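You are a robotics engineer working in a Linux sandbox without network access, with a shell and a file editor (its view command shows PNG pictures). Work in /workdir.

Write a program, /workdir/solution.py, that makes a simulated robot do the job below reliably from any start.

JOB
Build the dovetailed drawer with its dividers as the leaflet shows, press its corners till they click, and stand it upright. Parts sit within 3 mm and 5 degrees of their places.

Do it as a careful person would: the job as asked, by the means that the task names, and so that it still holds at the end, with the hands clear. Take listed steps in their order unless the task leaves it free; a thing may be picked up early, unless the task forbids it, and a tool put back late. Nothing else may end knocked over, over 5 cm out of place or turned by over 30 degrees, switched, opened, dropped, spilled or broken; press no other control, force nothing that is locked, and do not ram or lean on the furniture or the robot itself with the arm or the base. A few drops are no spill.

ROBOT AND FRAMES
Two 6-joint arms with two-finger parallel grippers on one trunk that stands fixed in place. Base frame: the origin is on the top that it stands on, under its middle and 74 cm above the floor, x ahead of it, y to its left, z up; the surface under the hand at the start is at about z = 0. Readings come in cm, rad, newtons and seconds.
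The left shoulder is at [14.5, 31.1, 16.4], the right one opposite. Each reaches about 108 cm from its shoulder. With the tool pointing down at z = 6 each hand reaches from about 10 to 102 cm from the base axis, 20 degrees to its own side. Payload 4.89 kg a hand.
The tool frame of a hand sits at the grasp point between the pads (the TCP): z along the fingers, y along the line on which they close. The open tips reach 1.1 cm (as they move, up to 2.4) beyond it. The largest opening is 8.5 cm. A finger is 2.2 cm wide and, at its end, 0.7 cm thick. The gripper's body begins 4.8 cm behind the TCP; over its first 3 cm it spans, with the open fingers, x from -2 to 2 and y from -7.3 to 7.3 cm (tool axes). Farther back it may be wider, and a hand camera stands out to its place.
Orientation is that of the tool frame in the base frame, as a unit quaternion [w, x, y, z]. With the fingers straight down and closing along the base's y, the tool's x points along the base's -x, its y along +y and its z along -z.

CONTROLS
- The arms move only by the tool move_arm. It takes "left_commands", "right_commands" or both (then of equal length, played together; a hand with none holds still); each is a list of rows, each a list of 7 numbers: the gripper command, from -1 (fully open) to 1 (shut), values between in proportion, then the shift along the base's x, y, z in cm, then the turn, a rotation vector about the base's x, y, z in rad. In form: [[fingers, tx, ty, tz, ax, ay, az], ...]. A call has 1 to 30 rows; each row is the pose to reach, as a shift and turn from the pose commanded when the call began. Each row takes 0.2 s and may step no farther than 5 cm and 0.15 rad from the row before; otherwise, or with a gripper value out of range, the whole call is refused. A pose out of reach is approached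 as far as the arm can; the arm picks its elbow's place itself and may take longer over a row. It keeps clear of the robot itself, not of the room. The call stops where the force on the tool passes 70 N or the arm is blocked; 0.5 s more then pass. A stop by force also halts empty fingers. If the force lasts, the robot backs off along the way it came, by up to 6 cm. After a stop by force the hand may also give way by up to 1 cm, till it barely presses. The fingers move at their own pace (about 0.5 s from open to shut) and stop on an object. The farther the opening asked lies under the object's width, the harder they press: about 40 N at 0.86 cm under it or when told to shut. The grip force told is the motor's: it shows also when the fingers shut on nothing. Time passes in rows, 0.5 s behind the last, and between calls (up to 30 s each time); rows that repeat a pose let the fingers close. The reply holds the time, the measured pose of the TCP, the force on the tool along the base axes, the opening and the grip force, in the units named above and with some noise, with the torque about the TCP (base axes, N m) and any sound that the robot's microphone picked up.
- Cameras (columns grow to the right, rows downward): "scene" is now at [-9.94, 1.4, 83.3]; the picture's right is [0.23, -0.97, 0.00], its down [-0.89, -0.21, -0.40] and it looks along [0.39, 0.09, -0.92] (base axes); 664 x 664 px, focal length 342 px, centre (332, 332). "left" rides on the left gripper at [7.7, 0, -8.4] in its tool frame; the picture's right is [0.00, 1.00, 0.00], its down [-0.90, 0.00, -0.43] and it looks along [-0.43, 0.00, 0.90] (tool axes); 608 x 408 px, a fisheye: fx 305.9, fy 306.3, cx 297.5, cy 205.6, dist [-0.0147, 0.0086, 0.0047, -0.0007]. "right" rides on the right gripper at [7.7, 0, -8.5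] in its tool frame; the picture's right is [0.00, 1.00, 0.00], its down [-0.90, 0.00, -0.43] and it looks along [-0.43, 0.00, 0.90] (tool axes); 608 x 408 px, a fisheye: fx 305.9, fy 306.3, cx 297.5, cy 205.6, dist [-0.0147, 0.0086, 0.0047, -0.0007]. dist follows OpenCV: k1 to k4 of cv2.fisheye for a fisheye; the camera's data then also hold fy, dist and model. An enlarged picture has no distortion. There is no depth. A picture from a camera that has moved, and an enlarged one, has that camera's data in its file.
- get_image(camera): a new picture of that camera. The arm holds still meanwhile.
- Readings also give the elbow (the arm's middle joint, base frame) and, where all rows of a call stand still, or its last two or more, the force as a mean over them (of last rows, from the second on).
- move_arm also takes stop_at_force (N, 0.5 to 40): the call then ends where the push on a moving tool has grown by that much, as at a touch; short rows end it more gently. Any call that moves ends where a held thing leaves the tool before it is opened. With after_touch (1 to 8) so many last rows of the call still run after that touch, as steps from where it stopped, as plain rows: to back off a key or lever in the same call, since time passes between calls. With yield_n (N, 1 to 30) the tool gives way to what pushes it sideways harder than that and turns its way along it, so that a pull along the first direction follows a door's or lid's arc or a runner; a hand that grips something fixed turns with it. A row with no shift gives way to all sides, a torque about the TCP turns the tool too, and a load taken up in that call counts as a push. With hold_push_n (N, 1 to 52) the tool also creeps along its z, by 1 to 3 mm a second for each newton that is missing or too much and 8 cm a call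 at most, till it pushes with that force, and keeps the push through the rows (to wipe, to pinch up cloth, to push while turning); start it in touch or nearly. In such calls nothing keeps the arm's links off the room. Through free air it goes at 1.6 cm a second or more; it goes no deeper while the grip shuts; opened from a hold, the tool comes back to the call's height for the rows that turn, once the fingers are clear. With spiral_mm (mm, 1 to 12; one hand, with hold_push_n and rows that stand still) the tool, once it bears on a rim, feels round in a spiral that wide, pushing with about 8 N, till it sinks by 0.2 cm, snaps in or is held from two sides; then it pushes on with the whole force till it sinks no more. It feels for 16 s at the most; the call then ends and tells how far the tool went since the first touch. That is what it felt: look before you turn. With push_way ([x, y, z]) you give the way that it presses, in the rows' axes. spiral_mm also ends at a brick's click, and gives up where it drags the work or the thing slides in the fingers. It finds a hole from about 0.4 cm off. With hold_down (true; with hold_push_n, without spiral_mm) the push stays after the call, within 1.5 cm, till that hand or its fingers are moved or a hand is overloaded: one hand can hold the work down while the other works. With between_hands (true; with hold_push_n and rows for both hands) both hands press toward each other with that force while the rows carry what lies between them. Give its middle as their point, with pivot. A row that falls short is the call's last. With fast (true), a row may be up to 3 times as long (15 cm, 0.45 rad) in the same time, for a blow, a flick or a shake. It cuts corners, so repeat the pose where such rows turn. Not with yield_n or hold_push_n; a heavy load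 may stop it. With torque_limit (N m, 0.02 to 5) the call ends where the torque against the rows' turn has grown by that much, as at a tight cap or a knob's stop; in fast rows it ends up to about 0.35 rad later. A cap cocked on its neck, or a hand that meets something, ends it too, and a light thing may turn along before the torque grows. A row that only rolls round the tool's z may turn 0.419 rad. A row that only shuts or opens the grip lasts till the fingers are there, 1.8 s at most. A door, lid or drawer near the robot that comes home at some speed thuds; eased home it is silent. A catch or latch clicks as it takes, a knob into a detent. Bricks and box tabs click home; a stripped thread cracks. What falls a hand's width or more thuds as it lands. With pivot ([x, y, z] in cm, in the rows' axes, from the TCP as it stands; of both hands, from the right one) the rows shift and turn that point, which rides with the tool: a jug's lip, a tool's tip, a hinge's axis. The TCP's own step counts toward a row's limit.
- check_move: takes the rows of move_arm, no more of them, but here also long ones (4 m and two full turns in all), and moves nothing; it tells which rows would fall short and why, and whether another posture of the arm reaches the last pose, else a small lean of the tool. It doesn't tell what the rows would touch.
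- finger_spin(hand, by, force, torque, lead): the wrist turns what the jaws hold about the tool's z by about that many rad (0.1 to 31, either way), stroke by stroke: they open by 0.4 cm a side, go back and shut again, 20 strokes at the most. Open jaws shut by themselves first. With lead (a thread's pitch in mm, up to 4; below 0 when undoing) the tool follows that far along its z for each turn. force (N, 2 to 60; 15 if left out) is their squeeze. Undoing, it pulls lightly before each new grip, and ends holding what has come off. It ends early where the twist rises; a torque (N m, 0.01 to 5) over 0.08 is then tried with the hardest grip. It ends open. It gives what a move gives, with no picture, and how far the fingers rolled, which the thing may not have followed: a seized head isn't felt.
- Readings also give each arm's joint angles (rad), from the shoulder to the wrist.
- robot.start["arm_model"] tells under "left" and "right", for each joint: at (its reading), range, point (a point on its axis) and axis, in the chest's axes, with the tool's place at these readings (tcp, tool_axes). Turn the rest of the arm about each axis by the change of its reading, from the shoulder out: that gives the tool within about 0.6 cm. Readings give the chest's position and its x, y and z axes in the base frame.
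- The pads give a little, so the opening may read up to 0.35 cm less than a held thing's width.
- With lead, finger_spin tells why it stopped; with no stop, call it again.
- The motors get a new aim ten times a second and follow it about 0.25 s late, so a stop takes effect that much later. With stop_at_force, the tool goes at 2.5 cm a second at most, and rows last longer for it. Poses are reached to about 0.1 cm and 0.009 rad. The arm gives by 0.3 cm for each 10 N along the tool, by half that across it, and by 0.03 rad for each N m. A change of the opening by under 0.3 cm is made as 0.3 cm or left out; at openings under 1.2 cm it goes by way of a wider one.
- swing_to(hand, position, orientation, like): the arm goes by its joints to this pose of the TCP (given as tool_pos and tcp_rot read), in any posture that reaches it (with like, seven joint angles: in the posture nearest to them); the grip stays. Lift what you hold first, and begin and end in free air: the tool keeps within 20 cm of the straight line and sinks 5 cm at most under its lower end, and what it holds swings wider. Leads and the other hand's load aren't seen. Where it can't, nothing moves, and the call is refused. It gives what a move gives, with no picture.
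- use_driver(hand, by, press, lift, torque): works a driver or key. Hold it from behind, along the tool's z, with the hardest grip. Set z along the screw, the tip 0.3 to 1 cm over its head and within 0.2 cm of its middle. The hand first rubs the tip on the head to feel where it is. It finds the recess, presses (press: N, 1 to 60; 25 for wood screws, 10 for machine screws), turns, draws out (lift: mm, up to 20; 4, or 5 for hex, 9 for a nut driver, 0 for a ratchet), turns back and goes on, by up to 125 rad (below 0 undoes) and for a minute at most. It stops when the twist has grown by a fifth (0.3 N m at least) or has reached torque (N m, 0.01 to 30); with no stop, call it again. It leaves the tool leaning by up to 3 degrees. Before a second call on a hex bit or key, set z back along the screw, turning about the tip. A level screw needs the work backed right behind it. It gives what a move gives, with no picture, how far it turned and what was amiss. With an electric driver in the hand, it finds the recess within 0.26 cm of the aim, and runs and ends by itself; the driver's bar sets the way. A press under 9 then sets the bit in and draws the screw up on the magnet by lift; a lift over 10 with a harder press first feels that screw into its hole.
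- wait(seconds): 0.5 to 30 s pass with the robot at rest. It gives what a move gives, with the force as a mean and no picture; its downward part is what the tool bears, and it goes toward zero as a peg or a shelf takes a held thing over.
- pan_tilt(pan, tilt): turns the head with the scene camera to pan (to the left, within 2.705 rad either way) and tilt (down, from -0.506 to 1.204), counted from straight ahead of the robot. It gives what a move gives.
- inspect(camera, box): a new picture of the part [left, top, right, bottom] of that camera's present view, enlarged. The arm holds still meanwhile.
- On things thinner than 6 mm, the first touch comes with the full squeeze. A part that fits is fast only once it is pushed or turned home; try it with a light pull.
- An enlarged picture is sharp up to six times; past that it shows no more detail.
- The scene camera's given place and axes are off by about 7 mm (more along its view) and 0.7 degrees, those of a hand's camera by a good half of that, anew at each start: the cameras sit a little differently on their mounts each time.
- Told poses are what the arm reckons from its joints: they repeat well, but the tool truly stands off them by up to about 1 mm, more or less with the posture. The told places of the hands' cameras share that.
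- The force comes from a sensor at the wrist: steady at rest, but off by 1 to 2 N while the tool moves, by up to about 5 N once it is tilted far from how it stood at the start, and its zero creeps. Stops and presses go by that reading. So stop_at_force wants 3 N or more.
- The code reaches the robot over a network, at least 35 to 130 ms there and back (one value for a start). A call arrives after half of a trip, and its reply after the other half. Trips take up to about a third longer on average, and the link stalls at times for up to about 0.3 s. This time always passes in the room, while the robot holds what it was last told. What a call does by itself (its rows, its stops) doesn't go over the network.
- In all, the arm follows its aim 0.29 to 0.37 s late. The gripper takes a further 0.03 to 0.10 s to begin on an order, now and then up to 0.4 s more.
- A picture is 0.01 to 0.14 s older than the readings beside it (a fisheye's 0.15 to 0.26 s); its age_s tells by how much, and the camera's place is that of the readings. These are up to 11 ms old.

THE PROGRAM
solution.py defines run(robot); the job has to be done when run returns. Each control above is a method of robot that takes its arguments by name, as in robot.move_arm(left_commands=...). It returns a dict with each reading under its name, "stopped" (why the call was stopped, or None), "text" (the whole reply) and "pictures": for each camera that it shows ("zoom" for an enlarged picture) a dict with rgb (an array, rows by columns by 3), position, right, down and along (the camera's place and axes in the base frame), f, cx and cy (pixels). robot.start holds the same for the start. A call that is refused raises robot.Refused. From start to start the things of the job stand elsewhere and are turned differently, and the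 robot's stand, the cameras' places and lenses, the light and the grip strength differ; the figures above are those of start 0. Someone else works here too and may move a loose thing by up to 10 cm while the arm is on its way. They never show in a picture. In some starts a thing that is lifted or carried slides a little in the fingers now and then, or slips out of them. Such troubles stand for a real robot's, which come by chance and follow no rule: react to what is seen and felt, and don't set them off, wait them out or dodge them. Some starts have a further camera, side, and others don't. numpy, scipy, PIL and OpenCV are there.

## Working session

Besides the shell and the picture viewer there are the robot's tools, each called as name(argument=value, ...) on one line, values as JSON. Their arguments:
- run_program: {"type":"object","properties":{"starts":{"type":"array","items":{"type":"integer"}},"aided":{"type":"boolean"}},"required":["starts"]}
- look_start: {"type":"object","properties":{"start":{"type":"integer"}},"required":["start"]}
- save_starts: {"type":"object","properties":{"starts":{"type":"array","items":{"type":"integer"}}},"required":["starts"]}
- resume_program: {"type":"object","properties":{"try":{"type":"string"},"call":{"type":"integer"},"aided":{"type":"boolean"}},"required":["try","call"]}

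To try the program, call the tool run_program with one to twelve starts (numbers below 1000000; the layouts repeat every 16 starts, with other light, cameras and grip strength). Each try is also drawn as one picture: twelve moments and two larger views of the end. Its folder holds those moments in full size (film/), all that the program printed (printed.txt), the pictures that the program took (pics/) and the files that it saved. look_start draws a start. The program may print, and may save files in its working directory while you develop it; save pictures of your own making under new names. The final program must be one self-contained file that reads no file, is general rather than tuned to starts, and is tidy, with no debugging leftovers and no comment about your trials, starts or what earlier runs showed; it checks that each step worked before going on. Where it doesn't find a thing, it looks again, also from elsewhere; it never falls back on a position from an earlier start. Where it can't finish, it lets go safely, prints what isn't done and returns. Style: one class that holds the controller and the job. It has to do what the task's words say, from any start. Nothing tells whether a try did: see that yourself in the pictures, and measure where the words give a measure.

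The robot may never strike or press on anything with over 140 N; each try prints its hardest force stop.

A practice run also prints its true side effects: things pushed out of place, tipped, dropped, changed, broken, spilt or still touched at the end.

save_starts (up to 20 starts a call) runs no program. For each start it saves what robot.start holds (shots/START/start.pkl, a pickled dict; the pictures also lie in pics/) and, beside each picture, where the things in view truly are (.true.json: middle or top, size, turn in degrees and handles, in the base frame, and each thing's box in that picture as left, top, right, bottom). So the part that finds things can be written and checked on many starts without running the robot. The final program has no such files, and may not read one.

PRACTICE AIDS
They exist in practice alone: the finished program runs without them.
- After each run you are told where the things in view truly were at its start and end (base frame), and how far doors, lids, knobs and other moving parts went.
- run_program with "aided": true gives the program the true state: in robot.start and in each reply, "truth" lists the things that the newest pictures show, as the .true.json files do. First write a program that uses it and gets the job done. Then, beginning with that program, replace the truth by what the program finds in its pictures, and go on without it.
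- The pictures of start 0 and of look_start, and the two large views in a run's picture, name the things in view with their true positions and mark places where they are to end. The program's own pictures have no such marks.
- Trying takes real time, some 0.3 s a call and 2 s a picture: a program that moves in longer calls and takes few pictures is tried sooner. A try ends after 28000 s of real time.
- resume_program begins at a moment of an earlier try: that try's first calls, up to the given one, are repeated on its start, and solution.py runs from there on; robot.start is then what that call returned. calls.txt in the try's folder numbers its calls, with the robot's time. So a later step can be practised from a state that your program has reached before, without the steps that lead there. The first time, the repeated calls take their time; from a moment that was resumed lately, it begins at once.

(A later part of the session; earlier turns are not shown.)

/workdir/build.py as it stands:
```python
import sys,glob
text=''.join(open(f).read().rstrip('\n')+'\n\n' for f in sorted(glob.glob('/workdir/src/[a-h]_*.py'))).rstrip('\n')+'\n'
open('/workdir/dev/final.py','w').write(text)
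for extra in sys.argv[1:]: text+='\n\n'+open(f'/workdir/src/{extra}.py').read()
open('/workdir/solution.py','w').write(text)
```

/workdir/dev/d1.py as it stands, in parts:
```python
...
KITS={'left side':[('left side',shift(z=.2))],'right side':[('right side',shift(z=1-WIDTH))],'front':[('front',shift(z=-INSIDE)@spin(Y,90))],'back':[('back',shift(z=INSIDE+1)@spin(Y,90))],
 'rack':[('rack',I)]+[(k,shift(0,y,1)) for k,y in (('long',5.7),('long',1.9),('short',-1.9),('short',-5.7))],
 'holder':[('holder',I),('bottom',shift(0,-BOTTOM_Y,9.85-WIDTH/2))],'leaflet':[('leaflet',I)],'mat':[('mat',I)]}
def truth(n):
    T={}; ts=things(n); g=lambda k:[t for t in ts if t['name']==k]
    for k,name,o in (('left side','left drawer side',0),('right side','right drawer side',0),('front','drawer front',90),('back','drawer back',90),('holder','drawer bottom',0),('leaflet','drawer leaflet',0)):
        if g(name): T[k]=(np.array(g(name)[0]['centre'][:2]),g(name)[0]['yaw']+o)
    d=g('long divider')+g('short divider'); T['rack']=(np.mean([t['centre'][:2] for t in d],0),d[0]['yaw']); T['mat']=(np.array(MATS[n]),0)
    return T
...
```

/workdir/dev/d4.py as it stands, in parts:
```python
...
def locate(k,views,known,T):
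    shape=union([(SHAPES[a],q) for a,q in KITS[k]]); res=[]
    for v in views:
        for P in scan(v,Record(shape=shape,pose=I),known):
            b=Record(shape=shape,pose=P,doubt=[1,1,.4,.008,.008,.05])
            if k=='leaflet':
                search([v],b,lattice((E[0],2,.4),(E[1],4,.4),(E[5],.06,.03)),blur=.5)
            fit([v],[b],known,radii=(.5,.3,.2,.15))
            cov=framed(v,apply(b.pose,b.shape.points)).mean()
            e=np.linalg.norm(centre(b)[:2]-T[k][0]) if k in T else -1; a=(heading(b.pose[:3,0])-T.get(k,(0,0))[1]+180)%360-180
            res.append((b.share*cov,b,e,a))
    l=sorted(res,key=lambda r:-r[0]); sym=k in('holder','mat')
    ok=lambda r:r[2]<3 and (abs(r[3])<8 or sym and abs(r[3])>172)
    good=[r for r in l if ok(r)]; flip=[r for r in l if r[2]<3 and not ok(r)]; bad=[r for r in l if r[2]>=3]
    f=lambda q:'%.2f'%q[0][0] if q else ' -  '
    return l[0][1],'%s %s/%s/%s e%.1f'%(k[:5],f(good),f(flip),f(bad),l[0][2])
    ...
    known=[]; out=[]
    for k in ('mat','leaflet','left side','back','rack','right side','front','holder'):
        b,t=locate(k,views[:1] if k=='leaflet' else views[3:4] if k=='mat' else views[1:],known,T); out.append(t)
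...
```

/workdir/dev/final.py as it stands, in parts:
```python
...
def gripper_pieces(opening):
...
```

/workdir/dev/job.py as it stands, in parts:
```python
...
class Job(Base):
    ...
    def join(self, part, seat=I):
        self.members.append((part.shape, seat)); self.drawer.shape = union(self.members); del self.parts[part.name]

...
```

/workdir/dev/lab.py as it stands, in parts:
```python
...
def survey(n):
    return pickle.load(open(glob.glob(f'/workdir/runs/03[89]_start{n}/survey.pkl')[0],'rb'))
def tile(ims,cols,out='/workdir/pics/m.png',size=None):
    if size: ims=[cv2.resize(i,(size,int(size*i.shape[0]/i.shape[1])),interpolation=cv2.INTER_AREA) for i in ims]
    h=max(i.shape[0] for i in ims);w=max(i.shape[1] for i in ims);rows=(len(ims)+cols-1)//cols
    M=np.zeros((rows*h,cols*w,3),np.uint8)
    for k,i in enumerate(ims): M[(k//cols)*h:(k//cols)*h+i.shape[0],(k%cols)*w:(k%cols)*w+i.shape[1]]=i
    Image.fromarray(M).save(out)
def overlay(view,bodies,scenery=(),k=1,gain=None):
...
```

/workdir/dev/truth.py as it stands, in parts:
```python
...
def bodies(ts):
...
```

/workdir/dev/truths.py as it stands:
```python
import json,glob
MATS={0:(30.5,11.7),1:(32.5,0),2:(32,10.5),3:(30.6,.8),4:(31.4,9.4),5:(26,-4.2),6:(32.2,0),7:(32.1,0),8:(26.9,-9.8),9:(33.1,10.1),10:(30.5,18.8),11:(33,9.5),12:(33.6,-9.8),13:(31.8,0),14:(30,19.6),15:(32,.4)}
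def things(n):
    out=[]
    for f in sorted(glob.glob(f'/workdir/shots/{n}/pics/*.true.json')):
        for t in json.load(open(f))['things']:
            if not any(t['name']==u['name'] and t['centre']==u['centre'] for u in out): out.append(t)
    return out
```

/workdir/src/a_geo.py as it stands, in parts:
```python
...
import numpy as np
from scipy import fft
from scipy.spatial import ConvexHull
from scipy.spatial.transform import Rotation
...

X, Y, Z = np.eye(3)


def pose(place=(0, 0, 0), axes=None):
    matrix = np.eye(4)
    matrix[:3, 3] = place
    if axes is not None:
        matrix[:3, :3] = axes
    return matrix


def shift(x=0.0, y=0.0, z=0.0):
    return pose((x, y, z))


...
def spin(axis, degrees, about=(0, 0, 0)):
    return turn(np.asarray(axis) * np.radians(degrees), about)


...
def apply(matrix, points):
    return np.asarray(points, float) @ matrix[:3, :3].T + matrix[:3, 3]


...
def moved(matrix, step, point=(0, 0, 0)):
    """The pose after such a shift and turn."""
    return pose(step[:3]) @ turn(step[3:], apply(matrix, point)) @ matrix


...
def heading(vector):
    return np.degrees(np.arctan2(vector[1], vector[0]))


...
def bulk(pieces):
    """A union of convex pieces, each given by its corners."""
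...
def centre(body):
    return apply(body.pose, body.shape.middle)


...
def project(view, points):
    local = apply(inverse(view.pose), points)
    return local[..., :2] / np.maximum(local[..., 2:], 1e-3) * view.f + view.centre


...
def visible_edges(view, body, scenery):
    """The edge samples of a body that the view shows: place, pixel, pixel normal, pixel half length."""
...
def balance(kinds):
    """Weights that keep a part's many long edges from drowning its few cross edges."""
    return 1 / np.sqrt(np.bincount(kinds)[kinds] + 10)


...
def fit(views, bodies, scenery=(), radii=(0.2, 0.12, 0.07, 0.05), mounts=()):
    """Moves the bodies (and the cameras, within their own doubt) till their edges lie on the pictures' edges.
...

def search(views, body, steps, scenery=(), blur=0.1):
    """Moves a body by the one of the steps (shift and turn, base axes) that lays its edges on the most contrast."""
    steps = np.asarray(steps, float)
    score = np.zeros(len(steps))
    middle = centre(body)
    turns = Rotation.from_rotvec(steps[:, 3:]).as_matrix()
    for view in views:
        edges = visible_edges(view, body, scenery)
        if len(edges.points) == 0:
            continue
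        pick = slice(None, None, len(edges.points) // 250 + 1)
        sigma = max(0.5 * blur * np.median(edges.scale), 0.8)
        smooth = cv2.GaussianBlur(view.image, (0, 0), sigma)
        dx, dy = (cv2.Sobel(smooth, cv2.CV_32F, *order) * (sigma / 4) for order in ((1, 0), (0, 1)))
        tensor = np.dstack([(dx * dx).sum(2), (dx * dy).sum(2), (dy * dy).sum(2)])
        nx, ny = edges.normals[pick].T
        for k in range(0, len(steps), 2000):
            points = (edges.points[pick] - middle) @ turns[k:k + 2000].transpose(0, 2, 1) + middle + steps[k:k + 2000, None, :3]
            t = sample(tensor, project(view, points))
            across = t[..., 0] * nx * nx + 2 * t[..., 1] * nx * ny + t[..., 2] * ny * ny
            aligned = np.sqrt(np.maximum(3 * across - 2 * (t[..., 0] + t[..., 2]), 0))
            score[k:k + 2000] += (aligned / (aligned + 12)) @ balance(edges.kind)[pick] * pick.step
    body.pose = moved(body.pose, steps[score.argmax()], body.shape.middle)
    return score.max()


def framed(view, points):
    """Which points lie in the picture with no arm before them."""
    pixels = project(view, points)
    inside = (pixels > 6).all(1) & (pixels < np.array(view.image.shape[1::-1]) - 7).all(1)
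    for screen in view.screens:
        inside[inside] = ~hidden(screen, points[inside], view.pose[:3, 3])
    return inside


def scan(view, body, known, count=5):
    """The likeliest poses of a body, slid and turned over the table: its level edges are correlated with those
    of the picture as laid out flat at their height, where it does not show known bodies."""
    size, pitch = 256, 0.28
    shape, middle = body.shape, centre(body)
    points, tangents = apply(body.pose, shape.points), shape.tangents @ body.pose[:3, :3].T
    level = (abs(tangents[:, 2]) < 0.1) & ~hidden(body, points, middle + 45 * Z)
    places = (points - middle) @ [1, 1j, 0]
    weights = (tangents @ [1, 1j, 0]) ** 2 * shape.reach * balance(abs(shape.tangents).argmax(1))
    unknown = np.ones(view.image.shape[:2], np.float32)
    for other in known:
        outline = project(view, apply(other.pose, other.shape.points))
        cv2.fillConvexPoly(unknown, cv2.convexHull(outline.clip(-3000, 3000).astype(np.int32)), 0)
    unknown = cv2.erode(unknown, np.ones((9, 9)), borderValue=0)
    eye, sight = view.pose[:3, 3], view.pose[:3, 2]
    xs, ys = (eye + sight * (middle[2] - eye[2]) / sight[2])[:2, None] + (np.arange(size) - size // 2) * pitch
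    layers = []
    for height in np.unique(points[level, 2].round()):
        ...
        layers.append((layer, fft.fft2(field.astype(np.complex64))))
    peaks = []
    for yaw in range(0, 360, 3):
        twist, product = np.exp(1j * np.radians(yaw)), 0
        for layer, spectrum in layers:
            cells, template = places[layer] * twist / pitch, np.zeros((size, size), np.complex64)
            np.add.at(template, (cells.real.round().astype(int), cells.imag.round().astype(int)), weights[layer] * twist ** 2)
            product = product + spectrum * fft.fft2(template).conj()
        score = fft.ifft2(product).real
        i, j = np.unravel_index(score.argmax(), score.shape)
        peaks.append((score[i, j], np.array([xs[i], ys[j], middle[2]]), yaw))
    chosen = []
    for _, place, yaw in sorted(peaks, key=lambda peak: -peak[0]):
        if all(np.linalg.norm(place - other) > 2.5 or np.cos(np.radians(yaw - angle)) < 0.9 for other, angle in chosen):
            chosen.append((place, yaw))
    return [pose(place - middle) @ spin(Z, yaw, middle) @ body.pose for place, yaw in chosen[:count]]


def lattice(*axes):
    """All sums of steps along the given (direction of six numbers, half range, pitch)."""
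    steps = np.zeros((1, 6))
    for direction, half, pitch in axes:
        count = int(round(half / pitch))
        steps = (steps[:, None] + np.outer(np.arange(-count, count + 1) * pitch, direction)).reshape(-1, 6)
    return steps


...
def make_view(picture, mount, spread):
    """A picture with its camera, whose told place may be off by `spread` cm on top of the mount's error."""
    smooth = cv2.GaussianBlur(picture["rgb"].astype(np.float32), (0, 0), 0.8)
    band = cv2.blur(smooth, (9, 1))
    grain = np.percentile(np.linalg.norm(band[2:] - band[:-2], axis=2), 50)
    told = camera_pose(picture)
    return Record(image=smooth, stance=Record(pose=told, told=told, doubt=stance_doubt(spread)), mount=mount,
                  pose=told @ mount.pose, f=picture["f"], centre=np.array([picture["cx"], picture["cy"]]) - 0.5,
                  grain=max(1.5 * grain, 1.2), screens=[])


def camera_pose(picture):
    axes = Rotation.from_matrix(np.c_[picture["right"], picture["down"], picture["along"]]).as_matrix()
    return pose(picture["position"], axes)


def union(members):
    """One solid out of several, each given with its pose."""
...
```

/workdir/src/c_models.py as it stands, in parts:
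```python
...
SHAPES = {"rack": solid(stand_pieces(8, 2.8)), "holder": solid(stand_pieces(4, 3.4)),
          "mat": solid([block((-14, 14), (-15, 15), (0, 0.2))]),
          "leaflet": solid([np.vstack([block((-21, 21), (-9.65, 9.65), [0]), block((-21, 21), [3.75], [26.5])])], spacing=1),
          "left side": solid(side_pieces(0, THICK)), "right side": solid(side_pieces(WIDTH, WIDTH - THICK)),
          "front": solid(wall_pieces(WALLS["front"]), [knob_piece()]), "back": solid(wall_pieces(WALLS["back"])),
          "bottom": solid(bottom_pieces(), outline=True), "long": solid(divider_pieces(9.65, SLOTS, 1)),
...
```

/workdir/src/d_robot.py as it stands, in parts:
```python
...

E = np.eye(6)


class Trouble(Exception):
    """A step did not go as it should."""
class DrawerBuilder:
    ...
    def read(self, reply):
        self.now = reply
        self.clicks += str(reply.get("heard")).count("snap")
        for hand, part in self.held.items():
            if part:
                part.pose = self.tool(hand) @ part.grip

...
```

```bash
cd /workdir/dev; python3 - <<'E'
s=open('d4.py').read()
s=s.replace("""        for P in scan(v,Record(shape=shape,pose=I),known):""","""        for P in (scan(v,Record(shape=shape,pose=I),known) if k!='leaflet' else [shift(64,MATS[n][1])@spin(Z,a-90) for a in (-30,-15,0,15,30)]):""")
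s=s.replace("""search([v],b,lattice((E[0],2,.4),(E[1],4,.4),(E[5],.06,.03)),blur=.5)""","""search([v],b,lattice((E[0],14,.7),(E[1],21,.7),(E[5],.12,.04)),blur=.8); b.doubt=[2,2,1.5,.01,.01,.05]; fit([v],[b],radii=(1,.7))""")
s=s.replace("('mat','leaflet',","('leaflet',")
open('d4.py','w').write(s)
E
(python3 d4.py 0 1 2 3 4 5 6 7 > /tmp/a.txt & python3 d4.py 8 9 10 11 12 13 14 15 > /tmp/b.txt; wait); cat /tmp/a.txt /tmp/b.txt
```

```text
0 23s leafl 0.78/ -  /0.29 e2.2 | left  0.98/0.28/0.63 e0.1 | back 0.93/0.59/0.37 e0.2 | rack 0.70/0.58/0.16 e0.4 | right 0.98/0.73/0.44 e0.3 | front 0.69/0.68/0.27 e0.2 | holde 0.60/ -  /0.20 e0.6
1 23s leafl 0.61/0.48/0.30 e1.3 | left  0.97/0.53/0.71 e0.5 | back 0.96/0.64/0.30 e0.6 | rack 0.56/0.48/0.35 e0.6 | right 0.99/0.72/0.62 e0.5 | front 0.75/0.74/0.25 e0.6 | holde  -  / -  /0.25 e53.5
2 19s leafl 0.95/0.45/0.25 e1.1 | left  0.83/0.42/0.68 e0.8 | back 0.97/0.63/0.38 e0.8 | rack 0.73/0.60/0.41 e0.1 | right 0.99/0.78/0.43 e0.7 | front 0.74/0.73/0.38 e0.8 | holde 0.49/ -  /0.18 e0.3
3 19s leafl 0.90/0.29/ -   e1.3 | left  0.99/0.53/0.68 e0.5 | back 0.98/0.65/0.26 e0.4 | rack 0.61/0.54/0.16 e0.3 | right 0.99/0.72/0.44 e0.4 | front 0.80/0.80/0.29 e0.5 | holde 0.50/ -  /0.27 e0.5
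4 20s leafl 0.96/0.29/0.15 e0.7 | left  1.00/0.50/0.47 e0.4 | back 0.98/0.54/0.40 e0.4 | rack 0.69/0.56/0.19 e0.1 | right 0.99/0.72/0.50 e0.3 | front 0.78/0.78/0.38 e0.4 | holde 0.50/ -  /0.30 e0.3
5 21s leafl 0.86/0.27/ -   e1.0 | left  0.96/0.34/0.65 e0.0 | back 0.95/0.57/0.35 e0.1 | rack 0.68/0.56/0.19 e0.6 | right 0.70/0.56/0.52 e0.0 | front 0.88/0.88/0.27 e0.1 | holde 0.62/ -  /0.27 e0.6
6 27s leafl 0.89/0.19/0.29 e0.3 | left  1.00/0.57/0.71 e0.1 | back 0.97/0.65/0.27 e0.1 | rack 0.59/0.44/0.26 e0.2 | right 0.66/0.46/0.50 e0.3 | front 0.76/0.75/0.39 e0.2 | holde 0.48/ -  /0.28 e0.3
7 24s leafl 0.96/0.47/0.24 e1.6 | left  0.99/0.44/0.69 e0.3 | back 0.95/0.64/0.26 e0.3 | rack 0.51/0.31/0.31 e0.1 | right 0.99/0.73/0.40 e0.3 | front 0.69/0.68/0.27 e0.2 | holde 0.60/ -  /0.27 e0.4
8 23s leafl 0.97/0.35/0.27 e0.8 | left  0.97/0.42/0.62 e0.6 | back 0.97/0.48/0.36 e0.5 | rack 0.56/0.48/0.13 e0.4 | right 0.92/0.53/0.78 e0.5 | front 0.88/0.88/0.21 e0.5 | holde 0.35/ -  /0.25 e0.7
9 22s leafl 0.89/0.39/ -   e1.6 | left  0.99/0.56/0.67 e0.6 | back 0.97/0.60/0.33 e0.5 | rack 0.66/0.54/0.23 e0.9 | right 0.97/0.79/0.49 e0.6 | front 0.72/0.73/0.22 e0.8 | holde 0.60/ -  /0.23 e0.8
10 20s leafl 0.69/0.24/0.25 e1.1 | left  0.98/0.56/0.68 e0.7 | back 0.95/0.62/0.37 e0.6 | rack 0.71/0.57/0.35 e0.2 | right 0.99/0.74/0.38 e0.6 | front 0.79/0.79/0.38 e0.7 | holde  -  / -  /0.37 e57.5
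11 20s leafl 0.90/0.34/ -   e1.3 | left  0.99/0.56/0.57 e0.5 | back 0.95/0.48/0.32 e0.4 | rack 0.70/0.56/0.39 e0.7 | right 0.99/0.72/0.54 e0.5 | front 0.68/0.71/0.31 e0.5 | holde 0.62/ -  /0.35 e0.7
12 23s leafl 0.60/0.20/0.42 e0.7 | left  0.84/0.50/0.62 e0.3 | back 0.96/0.63/0.28 e0.3 | rack 0.58/0.43/0.33 e0.4 | right 0.99/0.79/0.55 e0.2 | front 0.84/0.85/0.37 e0.4 | holde 0.56/ -  /0.19 e0.2
13 24s leafl 0.97/0.34/ -   e0.9 | left  0.83/0.32/0.62 e0.5 | back 0.94/0.59/0.26 e0.4 | rack 0.60/0.48/0.27 e0.4 | right 0.96/0.77/0.38 e0.4 | front 0.68/0.67/0.31 e0.4 | holde 0.55/ -  /0.25 e0.4
14 22s leafl  -  /0.67/ -   e-1.0 | left  0.98/0.52/0.66 e0.4 | back 0.95/0.55/0.31 e0.3 | rack 0.59/0.45/0.26 e0.4 | right 0.98/0.72/0.39 e0.3 | front 0.71/0.72/0.23 e0.4 | holde 0.43/0.01/0.22 e0.5
15 24s leafl 0.85/0.18/0.30 e0.8 | left  0.91/0.48/0.66 e0.4 | back 0.98/0.61/0.40 e0.6 | rack 0.67/0.60/0.16 e0.3 | right 0.95/0.74/0.58 e0.7 | front 0.82/0.82/0.35 e0.5 | holde 0.51/ -  /0.29 e0.5
```

```bash
cd /workdir/dev; cat > d5.py <<'E'
from d1 import *
ims=[]
for n in (1,10,8,14,5,6):
    T=truth(n); known=[Record(shape=union([(SHAPES[a],q) for a,q in KITS[k]]),pose=shift(*T[k][0])@spin(Z,T[k][1])) for k in ('leaflet','left side','rack') if k in T]
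    k='holder' if n not in (5,6) else 'right side'
    c,p,tools=survey(n)[6 if k=='holder' else 2]; v=make_view(p,Record(pose=I),.01)
    b=Record(shape=union([(SHAPES[a],q) for a,q in KITS[k]]),pose=I)
    bs=[Record(shape=b.shape,pose=P) for P in scan(v,b,known,4)]
    print(k,[(centre(q)[:2],round(heading(q.pose[:3,0]))) for q in bs],truth(n)[k])
    im=overlay(v,bs[:3]); ims.append(im)
tile(ims,3,size=520)
E
python3 d5.py
```

```text
holder [(array([ 39.05, -22.89]), 0), (array([ 39.05, -22.89]), 180), (array([ 71.53, -25.97]), 3), (array([ 71.53, -25.97]), -177)] (array([ 60.8, -25.2]), 69.0)
holder [(array([ 49.56, -14.15]), 117), (array([ 49.56, -14.15]), -63), (array([ 68.6 , -15.27]), 174), (array([ 68.6 , -15.27]), -6)] (array([ 53.3, -12.1]), 118.0)
holder [(array([ 44.57, -47.22]), 93), (array([ 44.57, -47.22]), -87), (array([ 32.53, -32.66]), 0), (array([ 32.53, -32.66]), 180)] (array([ 43.7, -47.2]), 92.0)
holder [(array([ 49.3 , -12.91]), 75), (array([ 49.3 , -12.91]), -105), (array([45.1 ,  4.73]), 90), (array([45.1 ,  4.73]), -90)] (array([ 48.8, -13.2]), 74.0)
right side [(array([23.09, 38.28]), 12), (array([23.09, 38.28]), -168), (array([32.89, 25.96]), 177), (array([36.53, 25.68]), -3)] (array([23.1, 38.1]), 13.0)
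right side [(array([45.47, 49.91]), -27), (array([44.91, 50.19]), 150), (array([26.71, 35.91]), -18), (array([26.99, 35.91]), 162)] (array([45.6, 49.7]), -29.0)
```

View /workdir/pics/m.png

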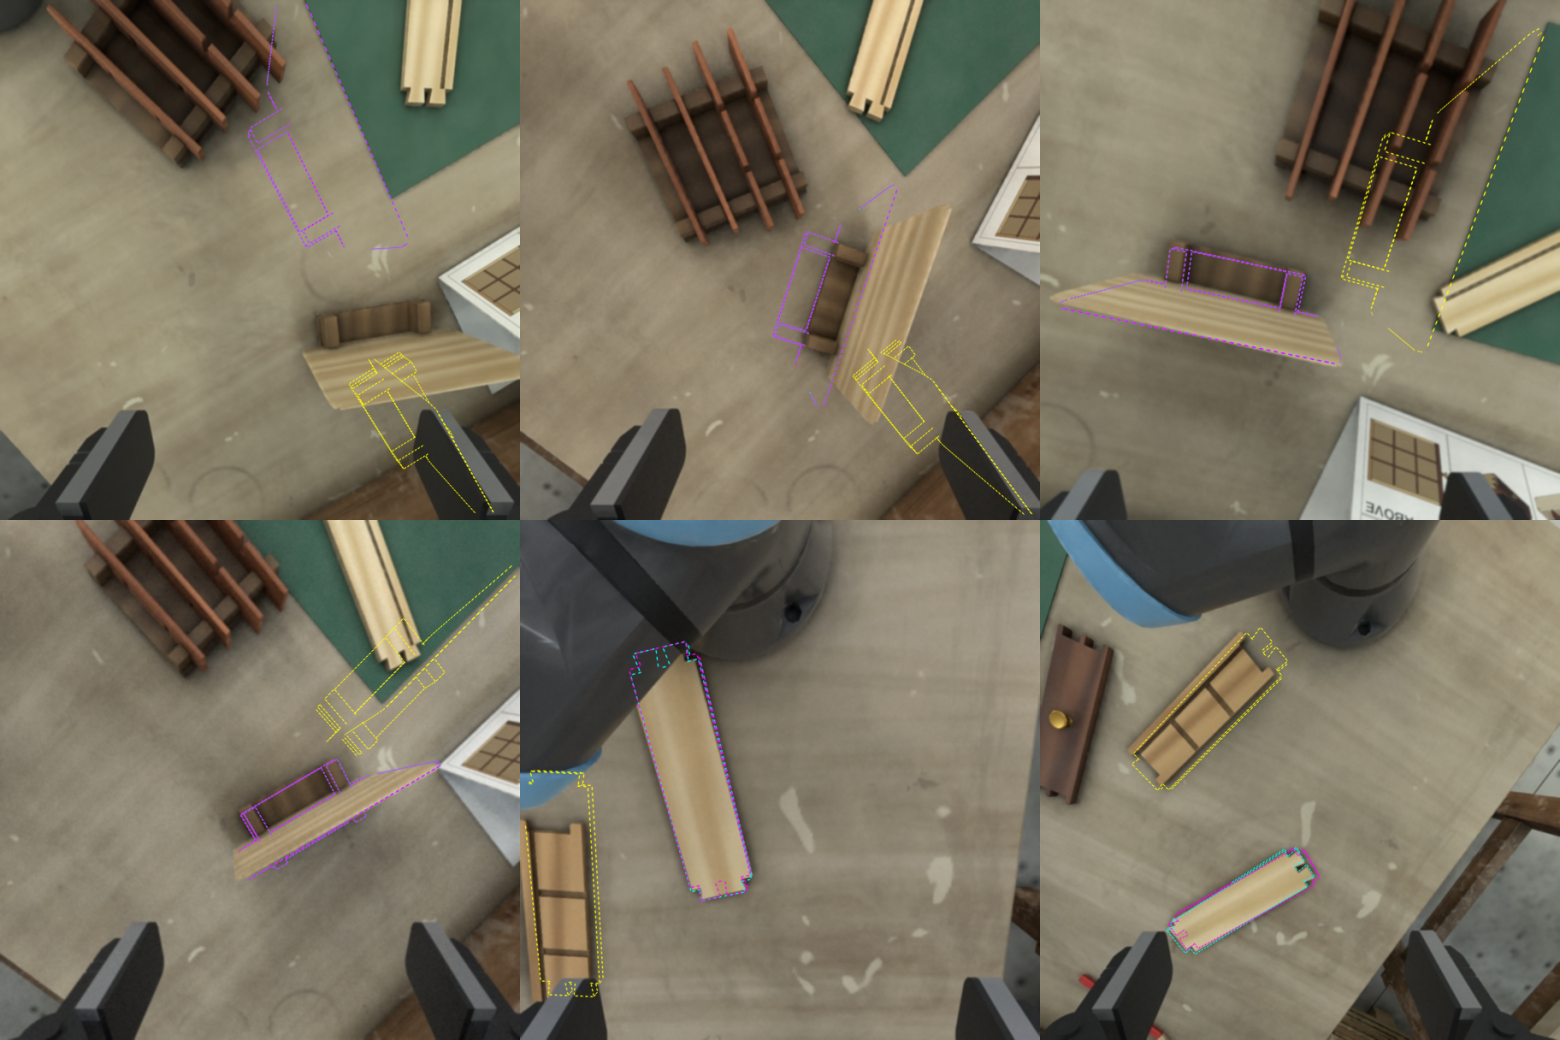

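```bash
cd /workdir; python3 - <<'E'
p='src/a_geo.py'; s=open(p).read()
s=s.replace('''    weights = (tangents @ [1, 1j, 0]) ** 2 * shape.reach * balance(abs(shape.tangents).argmax(1))
''','''    crowd = (np.linalg.norm(points[:, None] - points[level], axis=2) < 0.7).sum(1)
    weights = (tangents @ [1, 1j, 0]) ** 2 * balance(abs(shape.tangents).argmax(1)) / np.maximum(crowd, 3)
''')
s=s.replace('''        i, j = np.unravel_index(score.argmax(), score.shape)
        peaks.append((score[i, j], np.array([xs[i], ys[j], middle[2]]), yaw))
''','''        for _ in range(2):
            i, j = np.unravel_index(score.argmax(), score.shape)
            peaks.append((score[i, j], np.array([xs[i], ys[j], middle[2]]), yaw))
            cv2.circle(score, (int(j), int(i)), 9, 0, -1)
''').replace("score = fft.ifft2(product).real\n","score = fft.ifft2(product).real.copy()\n").replace("known, count=5","known, count=6")
open(p,'w').write(s)
s=open('dev/d4.py').read()
s=s.replace("""            fit([v],[b],known,radii=(.5,.3,.2,.15))
""","""            if k!='leaflet': search([v],b,lattice((E[0],.6,.2),(E[1],.6,.2),(E[5],.04,.02)),blur=.25)
            ms=[Record(shape=SHAPES[a],pose=b.pose@q,doubt=[.5]*3+[.02]*3) for a,q in KITS[k]]
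            fit([v],ms,known,radii=(.5,.3,.2,.15))
            b.share=np.mean([m.share for m in ms])
""")
open('dev/d4.py','w').write(s)
E
python3 build.py; cd dev; (python3 d4.py 0 1 2 3 4 5 6 7 > /tmp/a.txt & python3 d4.py 8 9 10 11 12 13 14 15 > /tmp/b.txt; wait); cat /tmp/a.txt /tmp/b.txt | sed 's/leafl[^|]*|//'
```

```text
0 47s  left  0.98/0.51/0.60 e0.1 | back 0.93/0.53/0.58 e0.2 | rack 0.76/0.63/0.50 e0.5 | right 0.98/0.74/0.44 e0.3 | front 0.69/0.70/0.29 e1.0 | holde  -  /0.05/0.19 e99.5
1 56s  left  0.97/0.53/0.71 e0.5 | back 0.96/0.65/0.56 e0.6 | rack 0.62/0.50/0.43 e0.5 | right 0.99/0.73/0.62 e0.6 | front 0.75/0.75/0.31 e0.6 | holde  -  /0.13/0.30 e53.6
2 57s  left  0.83/0.50/0.70 e0.7 | back 0.96/0.63/0.61 e0.8 | rack 0.78/0.61/0.51 e0.3 | right 0.99/0.78/0.50 e0.7 | front 0.74/0.74/0.38 e0.7 | holde  -  /0.12/0.20 e47.8
3 63s  left  0.99/0.49/0.68 e0.5 | back 0.98/0.64/0.59 e0.6 | rack 0.67/0.56/0.52 e0.3 | right 0.99/0.72/0.44 e0.4 | front 0.80/0.80/0.30 e0.4 | holde  -  / -  /0.22 e58.2
4 66s  left  1.00/0.54/0.68 e0.3 | back 0.98/0.64/0.62 e0.4 | rack 0.74/0.58/0.48 e0.1 | right 0.99/0.72/0.50 e0.1 | front 0.78/0.78/0.39 e0.3 | holde  -  /0.04/0.30 e47.9
5 55s  left  0.96/0.54/0.62 e0.1 | back 0.95/0.59/0.49 e0.2 | rack 0.74/0.58/0.50 e0.8 | right 0.70/0.61/0.51 e0.2 | front 0.88/0.88/0.44 e0.3 | holde  -  / -  /0.24 e57.3
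6 55s  left  1.00/0.46/0.68 e0.2 | back 0.97/0.62/0.60 e0.2 | rack 0.58/0.32/0.41 e0.9 | right 0.64/0.52/0.50 e0.2 | front 0.76/0.75/0.41 e0.4 | holde  -  / -  /0.27 e40.7
7 53s  left  0.99/0.51/0.70 e0.2 | back 0.95/0.61/0.59 e0.3 | rack 0.54/0.31/0.37 e0.1 | right 0.99/0.70/0.45 e0.2 | front 0.68/0.68/0.39 e0.1 | holde  -  /0.05/0.15 e99.8
8 51s  left  0.97/0.50/0.61 e0.8 | back 0.98/0.65/0.55 e0.6 | rack 0.62/0.50/0.40 e0.4 | right 0.93/0.75/0.56 e0.4 | front 0.66/0.67/0.23 e0.9 | holde  -  / -  /0.18 e38.6
9 58s  left  1.00/0.54/0.70 e0.6 | back 0.97/0.63/0.61 e0.5 | rack 0.74/0.56/0.44 e0.8 | right 0.97/0.80/0.56 e0.5 | front 0.72/0.75/0.38 e0.7 | holde  -  / -  /0.22 e41.3
10 59s  left  0.98/0.52/0.68 e0.7 | back 0.94/0.58/0.57 e0.8 | rack 0.78/0.63/0.51 e0.3 | right 0.99/0.74/0.38 e0.8 | front 0.79/0.79/0.27 e0.6 | holde  -  / -  /0.16 e51.5
11 59s  left  0.99/0.51/0.62 e0.3 | back 0.95/0.54/0.57 e0.4 | rack 0.73/0.61/0.49 e0.7 | right 0.99/0.72/0.56 e0.6 | front 0.71/0.72/0.31 e0.7 | holde 0.59/0.08/0.40 e0.3
12 70s  left  0.85/0.48/0.62 e0.6 | back 0.96/0.64/0.57 e0.1 | rack 0.59/0.45/0.38 e0.4 | right 0.99/0.75/0.55 e0.2 | front 0.83/0.84/0.34 e0.9 | holde  -  / -  /0.16 e60.9
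13 60s  left  0.83/0.44/0.62 e0.5 | back 0.94/0.56/0.57 e0.5 | rack 0.57/0.51/0.46 e0.3 | right 0.96/0.77/0.44 e0.4 | front 0.75/0.75/0.34 e0.3 | holde  -  /0.05/0.12 e39.5
14 55s  left  0.98/0.52/0.68 e0.4 | back 0.95/0.65/0.58 e0.4 | rack 0.64/0.47/0.43 e0.3 | right 0.98/0.73/0.39 e0.3 | front 0.71/0.71/0.30 e0.4 | holde  -  /0.06/0.18 e96.6
15 55s  left  0.90/0.40/0.67 e0.3 | back 0.98/0.61/0.58 e0.7 | rack 0.77/0.58/0.50 e0.3 | right 0.95/0.74/0.57 e0.7 | front 0.82/0.81/0.37 e0.5 | holde  -  / -  /0.24 e34.8
```

```bash
cd /workdir; python3 - <<'E'
p='src/a_geo.py'; s=open(p).read()
s=s.replace('''    crowd = (np.linalg.norm(points[:, None] - points[level], axis=2) < 0.7).sum(1)
    weights = (tangents @ [1, 1j, 0]) ** 2 * balance(abs(shape.tangents).argmax(1)) / np.maximum(crowd, 3)
''','''    weights = (tangents @ [1, 1j, 0]) ** 2 * shape.reach * balance(abs(shape.tangents).argmax(1))
''')
s=s.replace("level = (abs(tangents[:, 2]) < 0.1) & ~hidden","level = (abs(tangents[:, 2]) < 0.1) & ~shape.outline & ~hidden")
s=s.replace('''    for _, place, yaw in sorted(peaks, key=lambda peak: -peak[0]):
        if all(np.linalg.norm(place - other) > 2.5 or np.cos(np.radians(yaw - angle)) < 0.9 for other, angle in chosen):
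            chosen.append((place, yaw))
    return [pose(place - middle) @ spin(Z, yaw, middle) @ body.pose for place, yaw in chosen[:count]]
''','''    for score, place, yaw in sorted(peaks, key=lambda peak: -peak[0]):
        if len(chosen) < count and all(np.linalg.norm(place - other) > 2.5 or np.cos(np.radians(yaw - angle)) < 0.9
                                       for _, other, angle in chosen):
            chosen.append((score, place, yaw))
    return [Record(score=score, view=view, shape=shape, pose=pose(place - middle) @ spin(Z, yaw, middle) @ body.pose)
            for score, place, yaw in chosen]
''')
open(p,'w').write(s)
open('dev/d6.py','w').write('''
from d1 import *
def locate(k,views,known,T):
    shape=union([(SHAPES[a],q) for a,q in KITS[k]]); res=[]
    cands=sorted([c for v in views for c in scan(v,Record(shape=shape,pose=I),known)],key=lambda c:-c.score)[:10]
    for rank,b in enumerate(cands):
            v=b.view
            search([v],b,lattice((E[0],.6,.2),(E[1],.6,.2),(E[5],.04,.02)),blur=.25)
            ms=[Record(shape=SHAPES[a],pose=b.pose@q,doubt=[.5]*3+[.02]*3) for a,q in KITS[k]]
            fit([v],ms,known,radii=(.5,.3,.2,.15))
            merit=np.mean([m.share*framed(v,apply(m.pose,m.shape.points)).mean() for m in ms])
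            e=np.linalg.norm(centre(b)[:2]-T[k][0]) if k in T else -1; a=(heading(b.pose[:3,0])-T.get(k,(0,0))[1]+180)%360-180
            res.append((merit,b,e,a,rank,[round(m.share,2) for m in ms]))
    l=sorted(res,key=lambda r:-r[0]); sym=k in('holder','mat')
    ok=lambda r:r[2]<2 and (abs(r[3])<8 or sym and abs(r[3])>172)
    good=[r for r in l if ok(r)]; flip=[r for r in l if r[2]<2 and not ok(r)]; bad=[r for r in l if r[2]>=2]
    f=lambda q:'%.2f'%q[0][0] if q else ' -  '
    return l[0][1],'%s %s/%s/%s e%.1f r%d'%(k[:5],f(good),f(flip),f(bad),l[0][2],min([r[4] for r in good]+[99]))+(str(l[0][5]) if k=='holder' else '')
for n in map(int,sys.argv[1:]):
    s=survey(n); T=truth(n); t0=time.time(); views=[]
    for c,p,tools in s[2:]:
        v=make_view(p,Record(pose=I),.01)
        v.screens=[Record(shape=bulk(gripper_pieces(8.5)),pose=t) for t in tools.values()]
        views.append(v)
    known=[Record(shape=SHAPES['leaflet'],pose=shift(*T['leaflet'][0])@spin(Z,T['leaflet'][1]))] if 'leaflet' in T else []; out=[]
    for k in ('left side','back','rack','right side','front','holder'):
        b,t=locate(k,views,known,T); out.append(t); known.append(b)
    print(n,'%.0fs'%(time.time()-t0),' | '.join(out),flush=True)
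''')
E
python3 build.py; cd dev; (python3 d6.py 0 1 2 3 4 5 6 7 > /tmp/a.txt & python3 d6.py 8 9 10 11 12 13 14 15 > /tmp/b.txt; wait); cat /tmp/a.txt /tmp/b.txt
```

```text
0 26s left  0.98/0.51/0.60 e0.1 r0 | back 0.93/0.53/0.58 e0.2 r0 | rack 0.76/0.63/0.51 e0.5 r0 | right 0.98/0.68/0.44 e0.3 r0 | front 0.69/0.69/0.29 e0.3 r0 | holde  -  / -  /0.16 e9.3 r99[0.14, 0.18]
1 27s left  0.97/0.53/0.71 e0.5 r0 | back 0.96/ -  /0.65 e0.6 r0 | rack 0.62/0.50/0.43 e0.5 r0 | right 0.99/0.73/0.62 e0.6 r0 | front 0.75/0.75/0.34 e0.6 r1 | holde  -  /0.10/0.11 e3.5 r99[0.14, 0.09]
2 26s left  0.83/0.39/0.68 e0.7 r0 | back 0.96/0.63/0.56 e0.8 r0 | rack 0.78/0.64/0.55 e0.2 r0 | right 0.99/0.78/0.43 e0.7 r0 | front 0.74/0.74/0.39 e0.7 r0 | holde  -  /0.12/0.08 e1.1 r99[0.23, 0.01]
3 23s left  0.99/0.53/0.67 e0.5 r0 | back 0.98/0.64/0.59 e0.6 r0 | rack 0.67/0.56/0.50 e0.3 r0 | right 0.99/0.72/0.44 e0.4 r0 | front 0.80/0.80/0.30 e0.4 r1 | holde  -  / -  /0.10 e35.6 r99[0.18, 0.03]
4 22s left  1.00/0.50/0.68 e0.3 r0 | back 0.98/0.64/0.45 e0.4 r0 | rack 0.74/0.58/0.48 e0.1 r0 | right 0.99/0.72/0.50 e0.1 r0 | front 0.78/0.78/0.40 e0.2 r2 | holde  -  /0.06/0.06 e1.4 r99[0.12, 0.01]
5 28s left  0.96/0.53/0.62 e0.1 r0 | back 0.95/0.59/0.49 e0.2 r0 | rack 0.74/0.58/0.53 e0.8 r0 | right 0.70/0.61/0.51 e0.2 r0 | front 0.88/0.87/0.43 e0.2 r0 | holde  -  / -  /0.14 e44.8 r99[0.07, 0.29]
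6 25s left  1.00/0.51/0.71 e0.2 r0 | back 0.97/0.62/0.60 e0.2 r0 | rack 0.58/0.43/0.37 e0.9 r0 | right 0.64/0.52/0.50 e0.2 r0 | front 0.76/0.75/0.40 e0.4 r0 | holde  -  /0.08/0.19 e7.8 r99[0.17, 0.2]
7 26s left  0.99/0.51/0.70 e0.2 r0 | back 0.95/0.61/0.58 e0.3 r0 | rack 0.54/0.33/0.37 e0.1 r0 | right 0.99/0.70/0.45 e0.2 r0 | front 0.68/0.68/0.39 e0.1 r1 | holde  -  /0.10/0.12 e6.6 r99[0.23, 0.01]
8 27s left  0.97/0.41/0.61 e0.8 r0 | back 0.98/0.65/0.55 e0.7 r0 | rack 0.61/0.50/0.45 e0.4 r0 | right 0.93/0.75/0.53 e0.4 r0 | front 0.66/0.67/0.20 e0.9 r1 | holde  -  /0.09/0.16 e73.4 r99[0.24, 0.08]
9 24s left  1.00/0.56/0.70 e0.6 r0 | back 0.97/0.63/0.61 e0.5 r0 | rack 0.74/0.56/0.46 e0.8 r0 | right 0.97/0.80/0.56 e0.5 r0 | front 0.72/0.73/0.39 e0.7 r0 | holde  -  / -  /0.09 e11.8 r99[0.01, 0.16]
10 30s left  0.98/0.52/0.68 e0.7 r0 | back 0.94/0.58/0.58 e0.8 r0 | rack 0.78/0.63/0.54 e0.3 r0 | right 0.99/0.74/0.51 e0.8 r0 | front 0.79/0.79/0.25 e0.6 r0 | holde  -  /0.07/0.04 e1.2 r99[0.12, 0.01]
11 24s left  0.99/0.56/0.62 e0.3 r0 | back 0.95/0.54/0.54 e0.4 r0 | rack 0.73/0.61/0.49 e0.7 r0 | right 0.99/0.72/0.52 e0.6 r0 | front 0.71/0.71/0.31 e0.6 r1 | holde  -  / -  /0.06 e111.6 r99[0.29, 0.1]
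12 23s left  0.85/0.49/0.62 e0.6 r0 | back 0.96/0.64/0.57 e0.1 r0 | rack 0.59/0.41/0.39 e0.4 r0 | right 0.99/0.75/0.55 e0.2 r0 | front 0.84/0.85/0.34 e0.9 r1 | holde  -  / -  /0.06 e83.3 r99[0.19, 0.08]
13 27s left  0.83/0.43/0.62 e0.5 r0 | back 0.94/0.56/0.57 e0.5 r0 | rack 0.65/0.51/0.45 e0.4 r0 | right 0.96/0.77/0.41 e0.4 r0 | front 0.75/0.75/0.36 e0.3 r0 | holde  -  / -  /0.04 e106.6 r99[0.14, 0.12]
14 21s left  0.98/0.52/0.68 e0.4 r0 | back 0.95/0.65/0.56 e0.4 r0 | rack 0.64/0.47/0.43 e0.3 r0 | right 0.98/0.71/0.38 e0.3 r0 | front 0.71/0.71/0.25 e0.4 r1 | holde  -  / -  /0.12 e25.1 r99[0.18, 0.12]
15 24s left  0.90/0.47/0.67 e0.3 r0 | back 0.98/0.61/0.57 e0.5 r1 | rack 0.77/0.64/0.51 e0.3 r0 | right 0.95/0.74/0.57 e0.7 r0 | front 0.82/0.81/0.33 e0.5 r1 | holde  -  / -  /0.01 e34.1 r99[0.06, 0.01]
```

```bash
cd /workdir; python3 - <<'E'
p='src/a_geo.py'; s=open(p).read()
s=s.replace("from scipy import fft\n","")
a=s.index("def search("); b=s.index("def framed(")
s=s[:a]+'''def edge_maps(view, sigma):
    """How clearly each pixel shows an edge, at this blur; a map for each of twelve directions, one below the other."""
    octave = round(2 * np.log2(max(sigma, 0.8))) / 2
    if octave not in view.maps:
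        smooth = cv2.GaussianBlur(view.image, (0, 0), 2 ** octave)
        dx, dy = (cv2.Sobel(smooth, cv2.CV_32F, *order) * (2 ** octave / 4) for order in ((1, 0), (0, 1)))
        xx, xy, yy = (np.einsum("ijk,ijk->ij", a, b) * view.mask for a, b in ((dx, dx), (dx, dy), (dy, dy)))
        angles = np.arange(12, dtype=np.float32)[:, None, None] * np.pi / 6
        aligned = np.sqrt(np.maximum(1.5 * (xx - yy) * np.cos(angles) + 3 * xy * np.sin(angles) - (xx + yy) / 2, 0))
        view.maps[octave] = np.vstack(aligned / (aligned + 12))
    return view.maps[octave]


def search(views, body, steps, scenery=(), blur=0.1, samples=250):
    """Moves a body by the one of the steps (shift and turn, base axes) that lays its edges on the most contrast."""
    score, middle = np.zeros(len(steps)), centre(body)
    turns = Rotation.from_rotvec(steps[:, 3:]).as_matrix()
    for view in views:
        edges = visible_edges(view, body, scenery)
        if len(edges.points) == 0:
            continue
        pick = slice(None, None, len(edges.points) // samples + 1)
        maps, size = edge_maps(view, 0.5 * blur * np.median(edges.scale)), np.array(view.mask.shape[::-1])
        rows = np.round(np.angle(edges.normals[pick] @ [1, 1j]) * 12 / np.pi) % 12 * size[1]
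        weights = balance(edges.kind)[pick] * pick.step
        lens = np.c_[np.eye(3, 2) * view.f, np.r_[view.centre, 1]] @ view.pose[:3, :3].T
        motions = lens @ np.dstack([turns, middle + steps[:, :3] - view.pose[:3, 3]])
        points = np.c_[edges.points[pick] - middle, np.ones(len(rows))].T.astype(np.float32)
        for k in range(0, len(steps), 2000):
            x, y, depth = (motions[k:k + 2000].astype(np.float32) @ points).transpose(1, 0, 2)
            x, y = (x / depth).clip(0, size[0] - 1), (y / depth).clip(0, size[1] - 1) + rows
            score[k:k + 2000] += cv2.remap(maps, np.float32(x), np.float32(y), cv2.INTER_LINEAR) @ weights
    body.pose = moved(body.pose, steps[score.argmax()], body.shape.middle)
    return score.max()


'''+s[b:]
a=s.index("def scan("); b=s.index("def lattice(")
s=s[:a]+'''def sweep(view, body, known, count=4):
    """The likeliest poses of a body, slid and turned over the table, in what the view shows beside known bodies."""
    rest = Record(**{**vars(view), "mask": view.mask.copy(), "maps": {}})
    for other in known:
        outline = project(view, apply(other.pose, other.shape.points))
        cv2.fillConvexPoly(rest.mask, cv2.convexHull(outline.clip(-3000, 3000).astype(np.int32)), 0)
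    rest.mask = cv2.erode(rest.mask, np.ones((9, 9)))
    middle, eye, sight = centre(body), view.pose[:3, 3], view.pose[:3, 2]
    aim = eye + sight * (middle[2] - eye[2]) / sight[2]
    steps, probes, chosen = lattice((E[0], 7.8, 0.6), (E[1], 7.8, 0.6)), [], []
    for dx, dy, yaw in itertools.product((-15, 0, 15), (-15, 0, 15), range(0, 180, 6)):
        probe = Record(shape=body.shape, view=view, yaw=yaw,
                       pose=pose(aim + (dx, dy, 0) - middle) @ spin(Z, yaw, middle) @ body.pose)
        probe.score = search([rest], probe, steps, blur=0.6, samples=120)
        probes.append(probe)
    for probe in sorted(probes, key=lambda probe: -probe.score):
        if len(chosen) < count and all(np.linalg.norm(centre(probe) - centre(other)) > 2.5
                                       or 20 < abs(probe.yaw - other.yaw) < 160 for other in chosen):
            chosen.append(probe)
    return chosen


'''+s[b:]
s=s.replace("X, Y, Z = np.eye(3)\n","X, Y, Z = np.eye(3)\nE = np.eye(6)\n")
s=s.replace('''    told = camera_pose(picture)
''','''    told, mask = camera_pose(picture), np.pad(np.ones(np.subtract(smooth.shape[:2], 6), np.float32), 3)
''').replace(", screens=[])",", screens=[], mask=mask, maps={})")
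open(p,'w').write(s)
p='src/d_robot.py'; s=open(p).read(); s=s.replace("E = np.eye(6)\n\n\n","\n"); open(p,'w').write(s)
s=open('dev/d6.py').read()
s=s.replace("for c in scan(v,Record(shape=shape,pose=I),known)],key=lambda c:-c.score)[:10]","for c in sweep(v,Record(shape=shape,pose=I),known)],key=lambda c:-c.score)[:5]\n    cands=[Record(**{**vars(c),'pose':spin(Z,a,centre(c))@c.pose}) for c in cands for a in (0,180)]")
s=s.replace("lattice((E[0],.6,.2),(E[1],.6,.2),(E[5],.04,.02)),blur=.25","lattice((E[0],1.4,.2),(E[1],1.4,.2),(E[5],.06,.02)),blur=.25")
open('dev/d6.py','w').write(s)
E
python3 build.py; cd dev; (python3 d6.py 0 1 2 3 4 5 6 7 > /tmp/a.txt & python3 d6.py 8 9 10 11 12 13 14 15 > /tmp/b.txt; wait); cat /tmp/a.txt /tmp/b.txt
```

```text
0 49s left  0.99/0.51/0.56 e0.5 r2 | back 0.93/0.53/0.49 e0.2 r0 | rack 0.76/0.63/0.44 e0.3 r0 | right 0.99/0.68/0.42 e0.4 r0 | front 0.69/0.69/0.26 e0.2 r0 | holde 0.68/ -  /0.35 e0.3 r0[0.47, 0.89]
1 52s left  0.97/0.53/0.57 e0.4 r0 | back 0.96/0.64/0.43 e0.6 r0 | rack 0.63/0.50/0.38 e0.4 r2 | right 0.99/0.73/0.33 e0.5 r0 | front 0.59/0.57/0.39 e0.5 r3 | holde 0.27/ -  /0.20 e1.1 r4[0.24, 0.34]
2 51s left  0.83/0.39/0.70 e0.6 r0 | back 0.96/0.63/0.56 e0.7 r0 | rack 0.78/0.64/0.57 e0.2 r1 | right 0.99/0.78/0.57 e0.9 r0 | front 0.74/0.74/0.24 e0.8 r0 | holde 0.63/ -  /0.21 e0.2 r0[0.51, 0.74]
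3 52s left  0.99/0.53/0.68 e0.5 r3 | back 0.98/0.64/0.46 e0.4 r0 | rack 0.67/0.56/0.46 e0.3 r0 | right 0.99/0.72/0.44 e0.2 r0 | front 0.80/0.80/0.32 e0.5 r1 | holde 0.55/ -  /0.33 e0.5 r0[0.27, 0.82]
4 41s left  1.00/0.54/0.44 e0.4 r1 | back 0.98/0.55/0.39 e0.3 r0 | rack 0.74/0.58/0.42 e0.1 r1 | right 0.99/0.72/0.24 e0.1 r0 | front 0.79/0.78/0.26 e0.2 r8 | holde 0.58/ -  /0.13 e0.2 r0[0.38, 0.81]
5 38s left  0.96/0.54/0.63 e0.1 r1 | back 0.95/0.59/0.37 e0.1 r0 | rack 0.74/0.58/0.50 e0.7 r1 | right 0.70/0.61/0.51 e0.2 r0 | front 0.88/0.88/0.36 e0.3 r0 | holde 0.56/ -  /0.21 e0.8 r0[0.31, 0.81]
6 37s left  1.00/0.57/0.49 e0.4 r0 | back 0.97/0.65/0.48 e0.4 r1 | rack  -  / -  /0.32 e4.8 r99 | right 0.64/0.57/0.50 e0.1 r1 | front 0.75/0.75/0.30 e0.3 r0 | holde 0.57/ -  /0.27 e0.2 r2[0.28, 0.86]
7 36s left  0.99/0.50/0.69 e0.3 r0 | back 0.95/0.60/0.55 e0.3 r0 | rack  -  / -  /0.37 e4.0 r99 | right 0.99/0.72/0.42 e0.2 r1 | front 0.68/0.68/0.25 e0.2 r0 | holde 0.70/ -  /0.11 e0.9 r0[0.52, 0.91]
8 48s left  0.96/0.50/0.59 e0.8 r1 | back 0.98/0.65/0.37 e0.6 r0 | rack 0.61/0.47/0.44 e0.5 r1 | right 0.93/0.55/0.48 e0.4 r0 | front 0.89/0.88/0.26 e0.7 r0 | holde 0.56/ -  /0.25 e0.4 r0[0.42, 0.7]
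9 50s left  1.00/0.53/0.63 e0.5 r0 | back 0.97/0.60/0.40 e0.7 r0 | rack 0.75/0.56/0.49 e0.9 r0 | right 0.97/0.80/0.43 e0.5 r1 | front 0.72/0.71/0.40 e0.5 r2 | holde 0.59/ -  /0.19 e0.8 r0[0.31, 0.87]
10 52s left  0.98/0.52/0.68 e0.7 r0 | back 0.94/0.58/0.58 e0.7 r0 | rack 0.78/0.65/0.53 e0.3 r1 | right 0.99/0.74/0.51 e0.7 r1 | front 0.50/0.49/0.24 e0.9 r0 | holde 0.42/ -  /0.21 e0.4 r0[0.46, 0.38]
11 49s left  0.99/0.51/0.56 e0.6 r1 | back 0.95/0.54/0.29 e0.6 r5 | rack 0.74/0.61/0.53 e0.7 r0 | right 0.99/0.72/0.52 e0.5 r1 | front 0.71/0.68/0.37 e0.5 r1 | holde 0.53/ -  /0.29 e0.6 r0[0.56, 0.6]
12 45s left  0.85/0.42/0.62 e0.5 r1 | back 0.96/0.64/0.56 e0.1 r1 | rack 0.59/0.44/0.41 e0.4 r0 | right 0.99/0.79/0.55 e0.2 r1 | front 0.54/0.56/0.32 e0.4 r1 | holde 0.64/ -  /0.27 e0.5 r0[0.42, 0.87]
13 42s left  0.37/0.29/0.61 e52.3 r7 | back 0.60/0.49/0.54 e0.5 r1 | rack 0.65/0.55/0.46 e0.5 r2 | right  -  / -  /0.74 e52.5 r99 | front 0.75/0.75/0.26 e0.4 r0 | holde 0.60/0.06/0.07 e0.5 r0[0.46, 0.74]
14 41s left  0.98/0.52/0.57 e0.5 r0 | back 0.95/0.64/0.44 e0.3 r0 | rack 0.62/0.48/0.36 e0.2 r0 | right 0.98/0.71/0.32 e0.3 r0 | front 0.55/0.53/0.26 e0.3 r0 | holde 0.43/ -  /0.38 e1.8 r1[0.17, 0.69]
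15 41s left  0.86/0.40/0.67 e0.7 r5 | back 0.98/0.52/0.47 e0.6 r0 | rack 0.77/0.65/0.38 e0.4 r0 | right 0.95/0.74/0.44 e0.7 r1 | front 0.82/0.81/0.31 e0.5 r1 | holde 0.56/ -  /0.21 e0.3 r0[0.37, 0.74]
```

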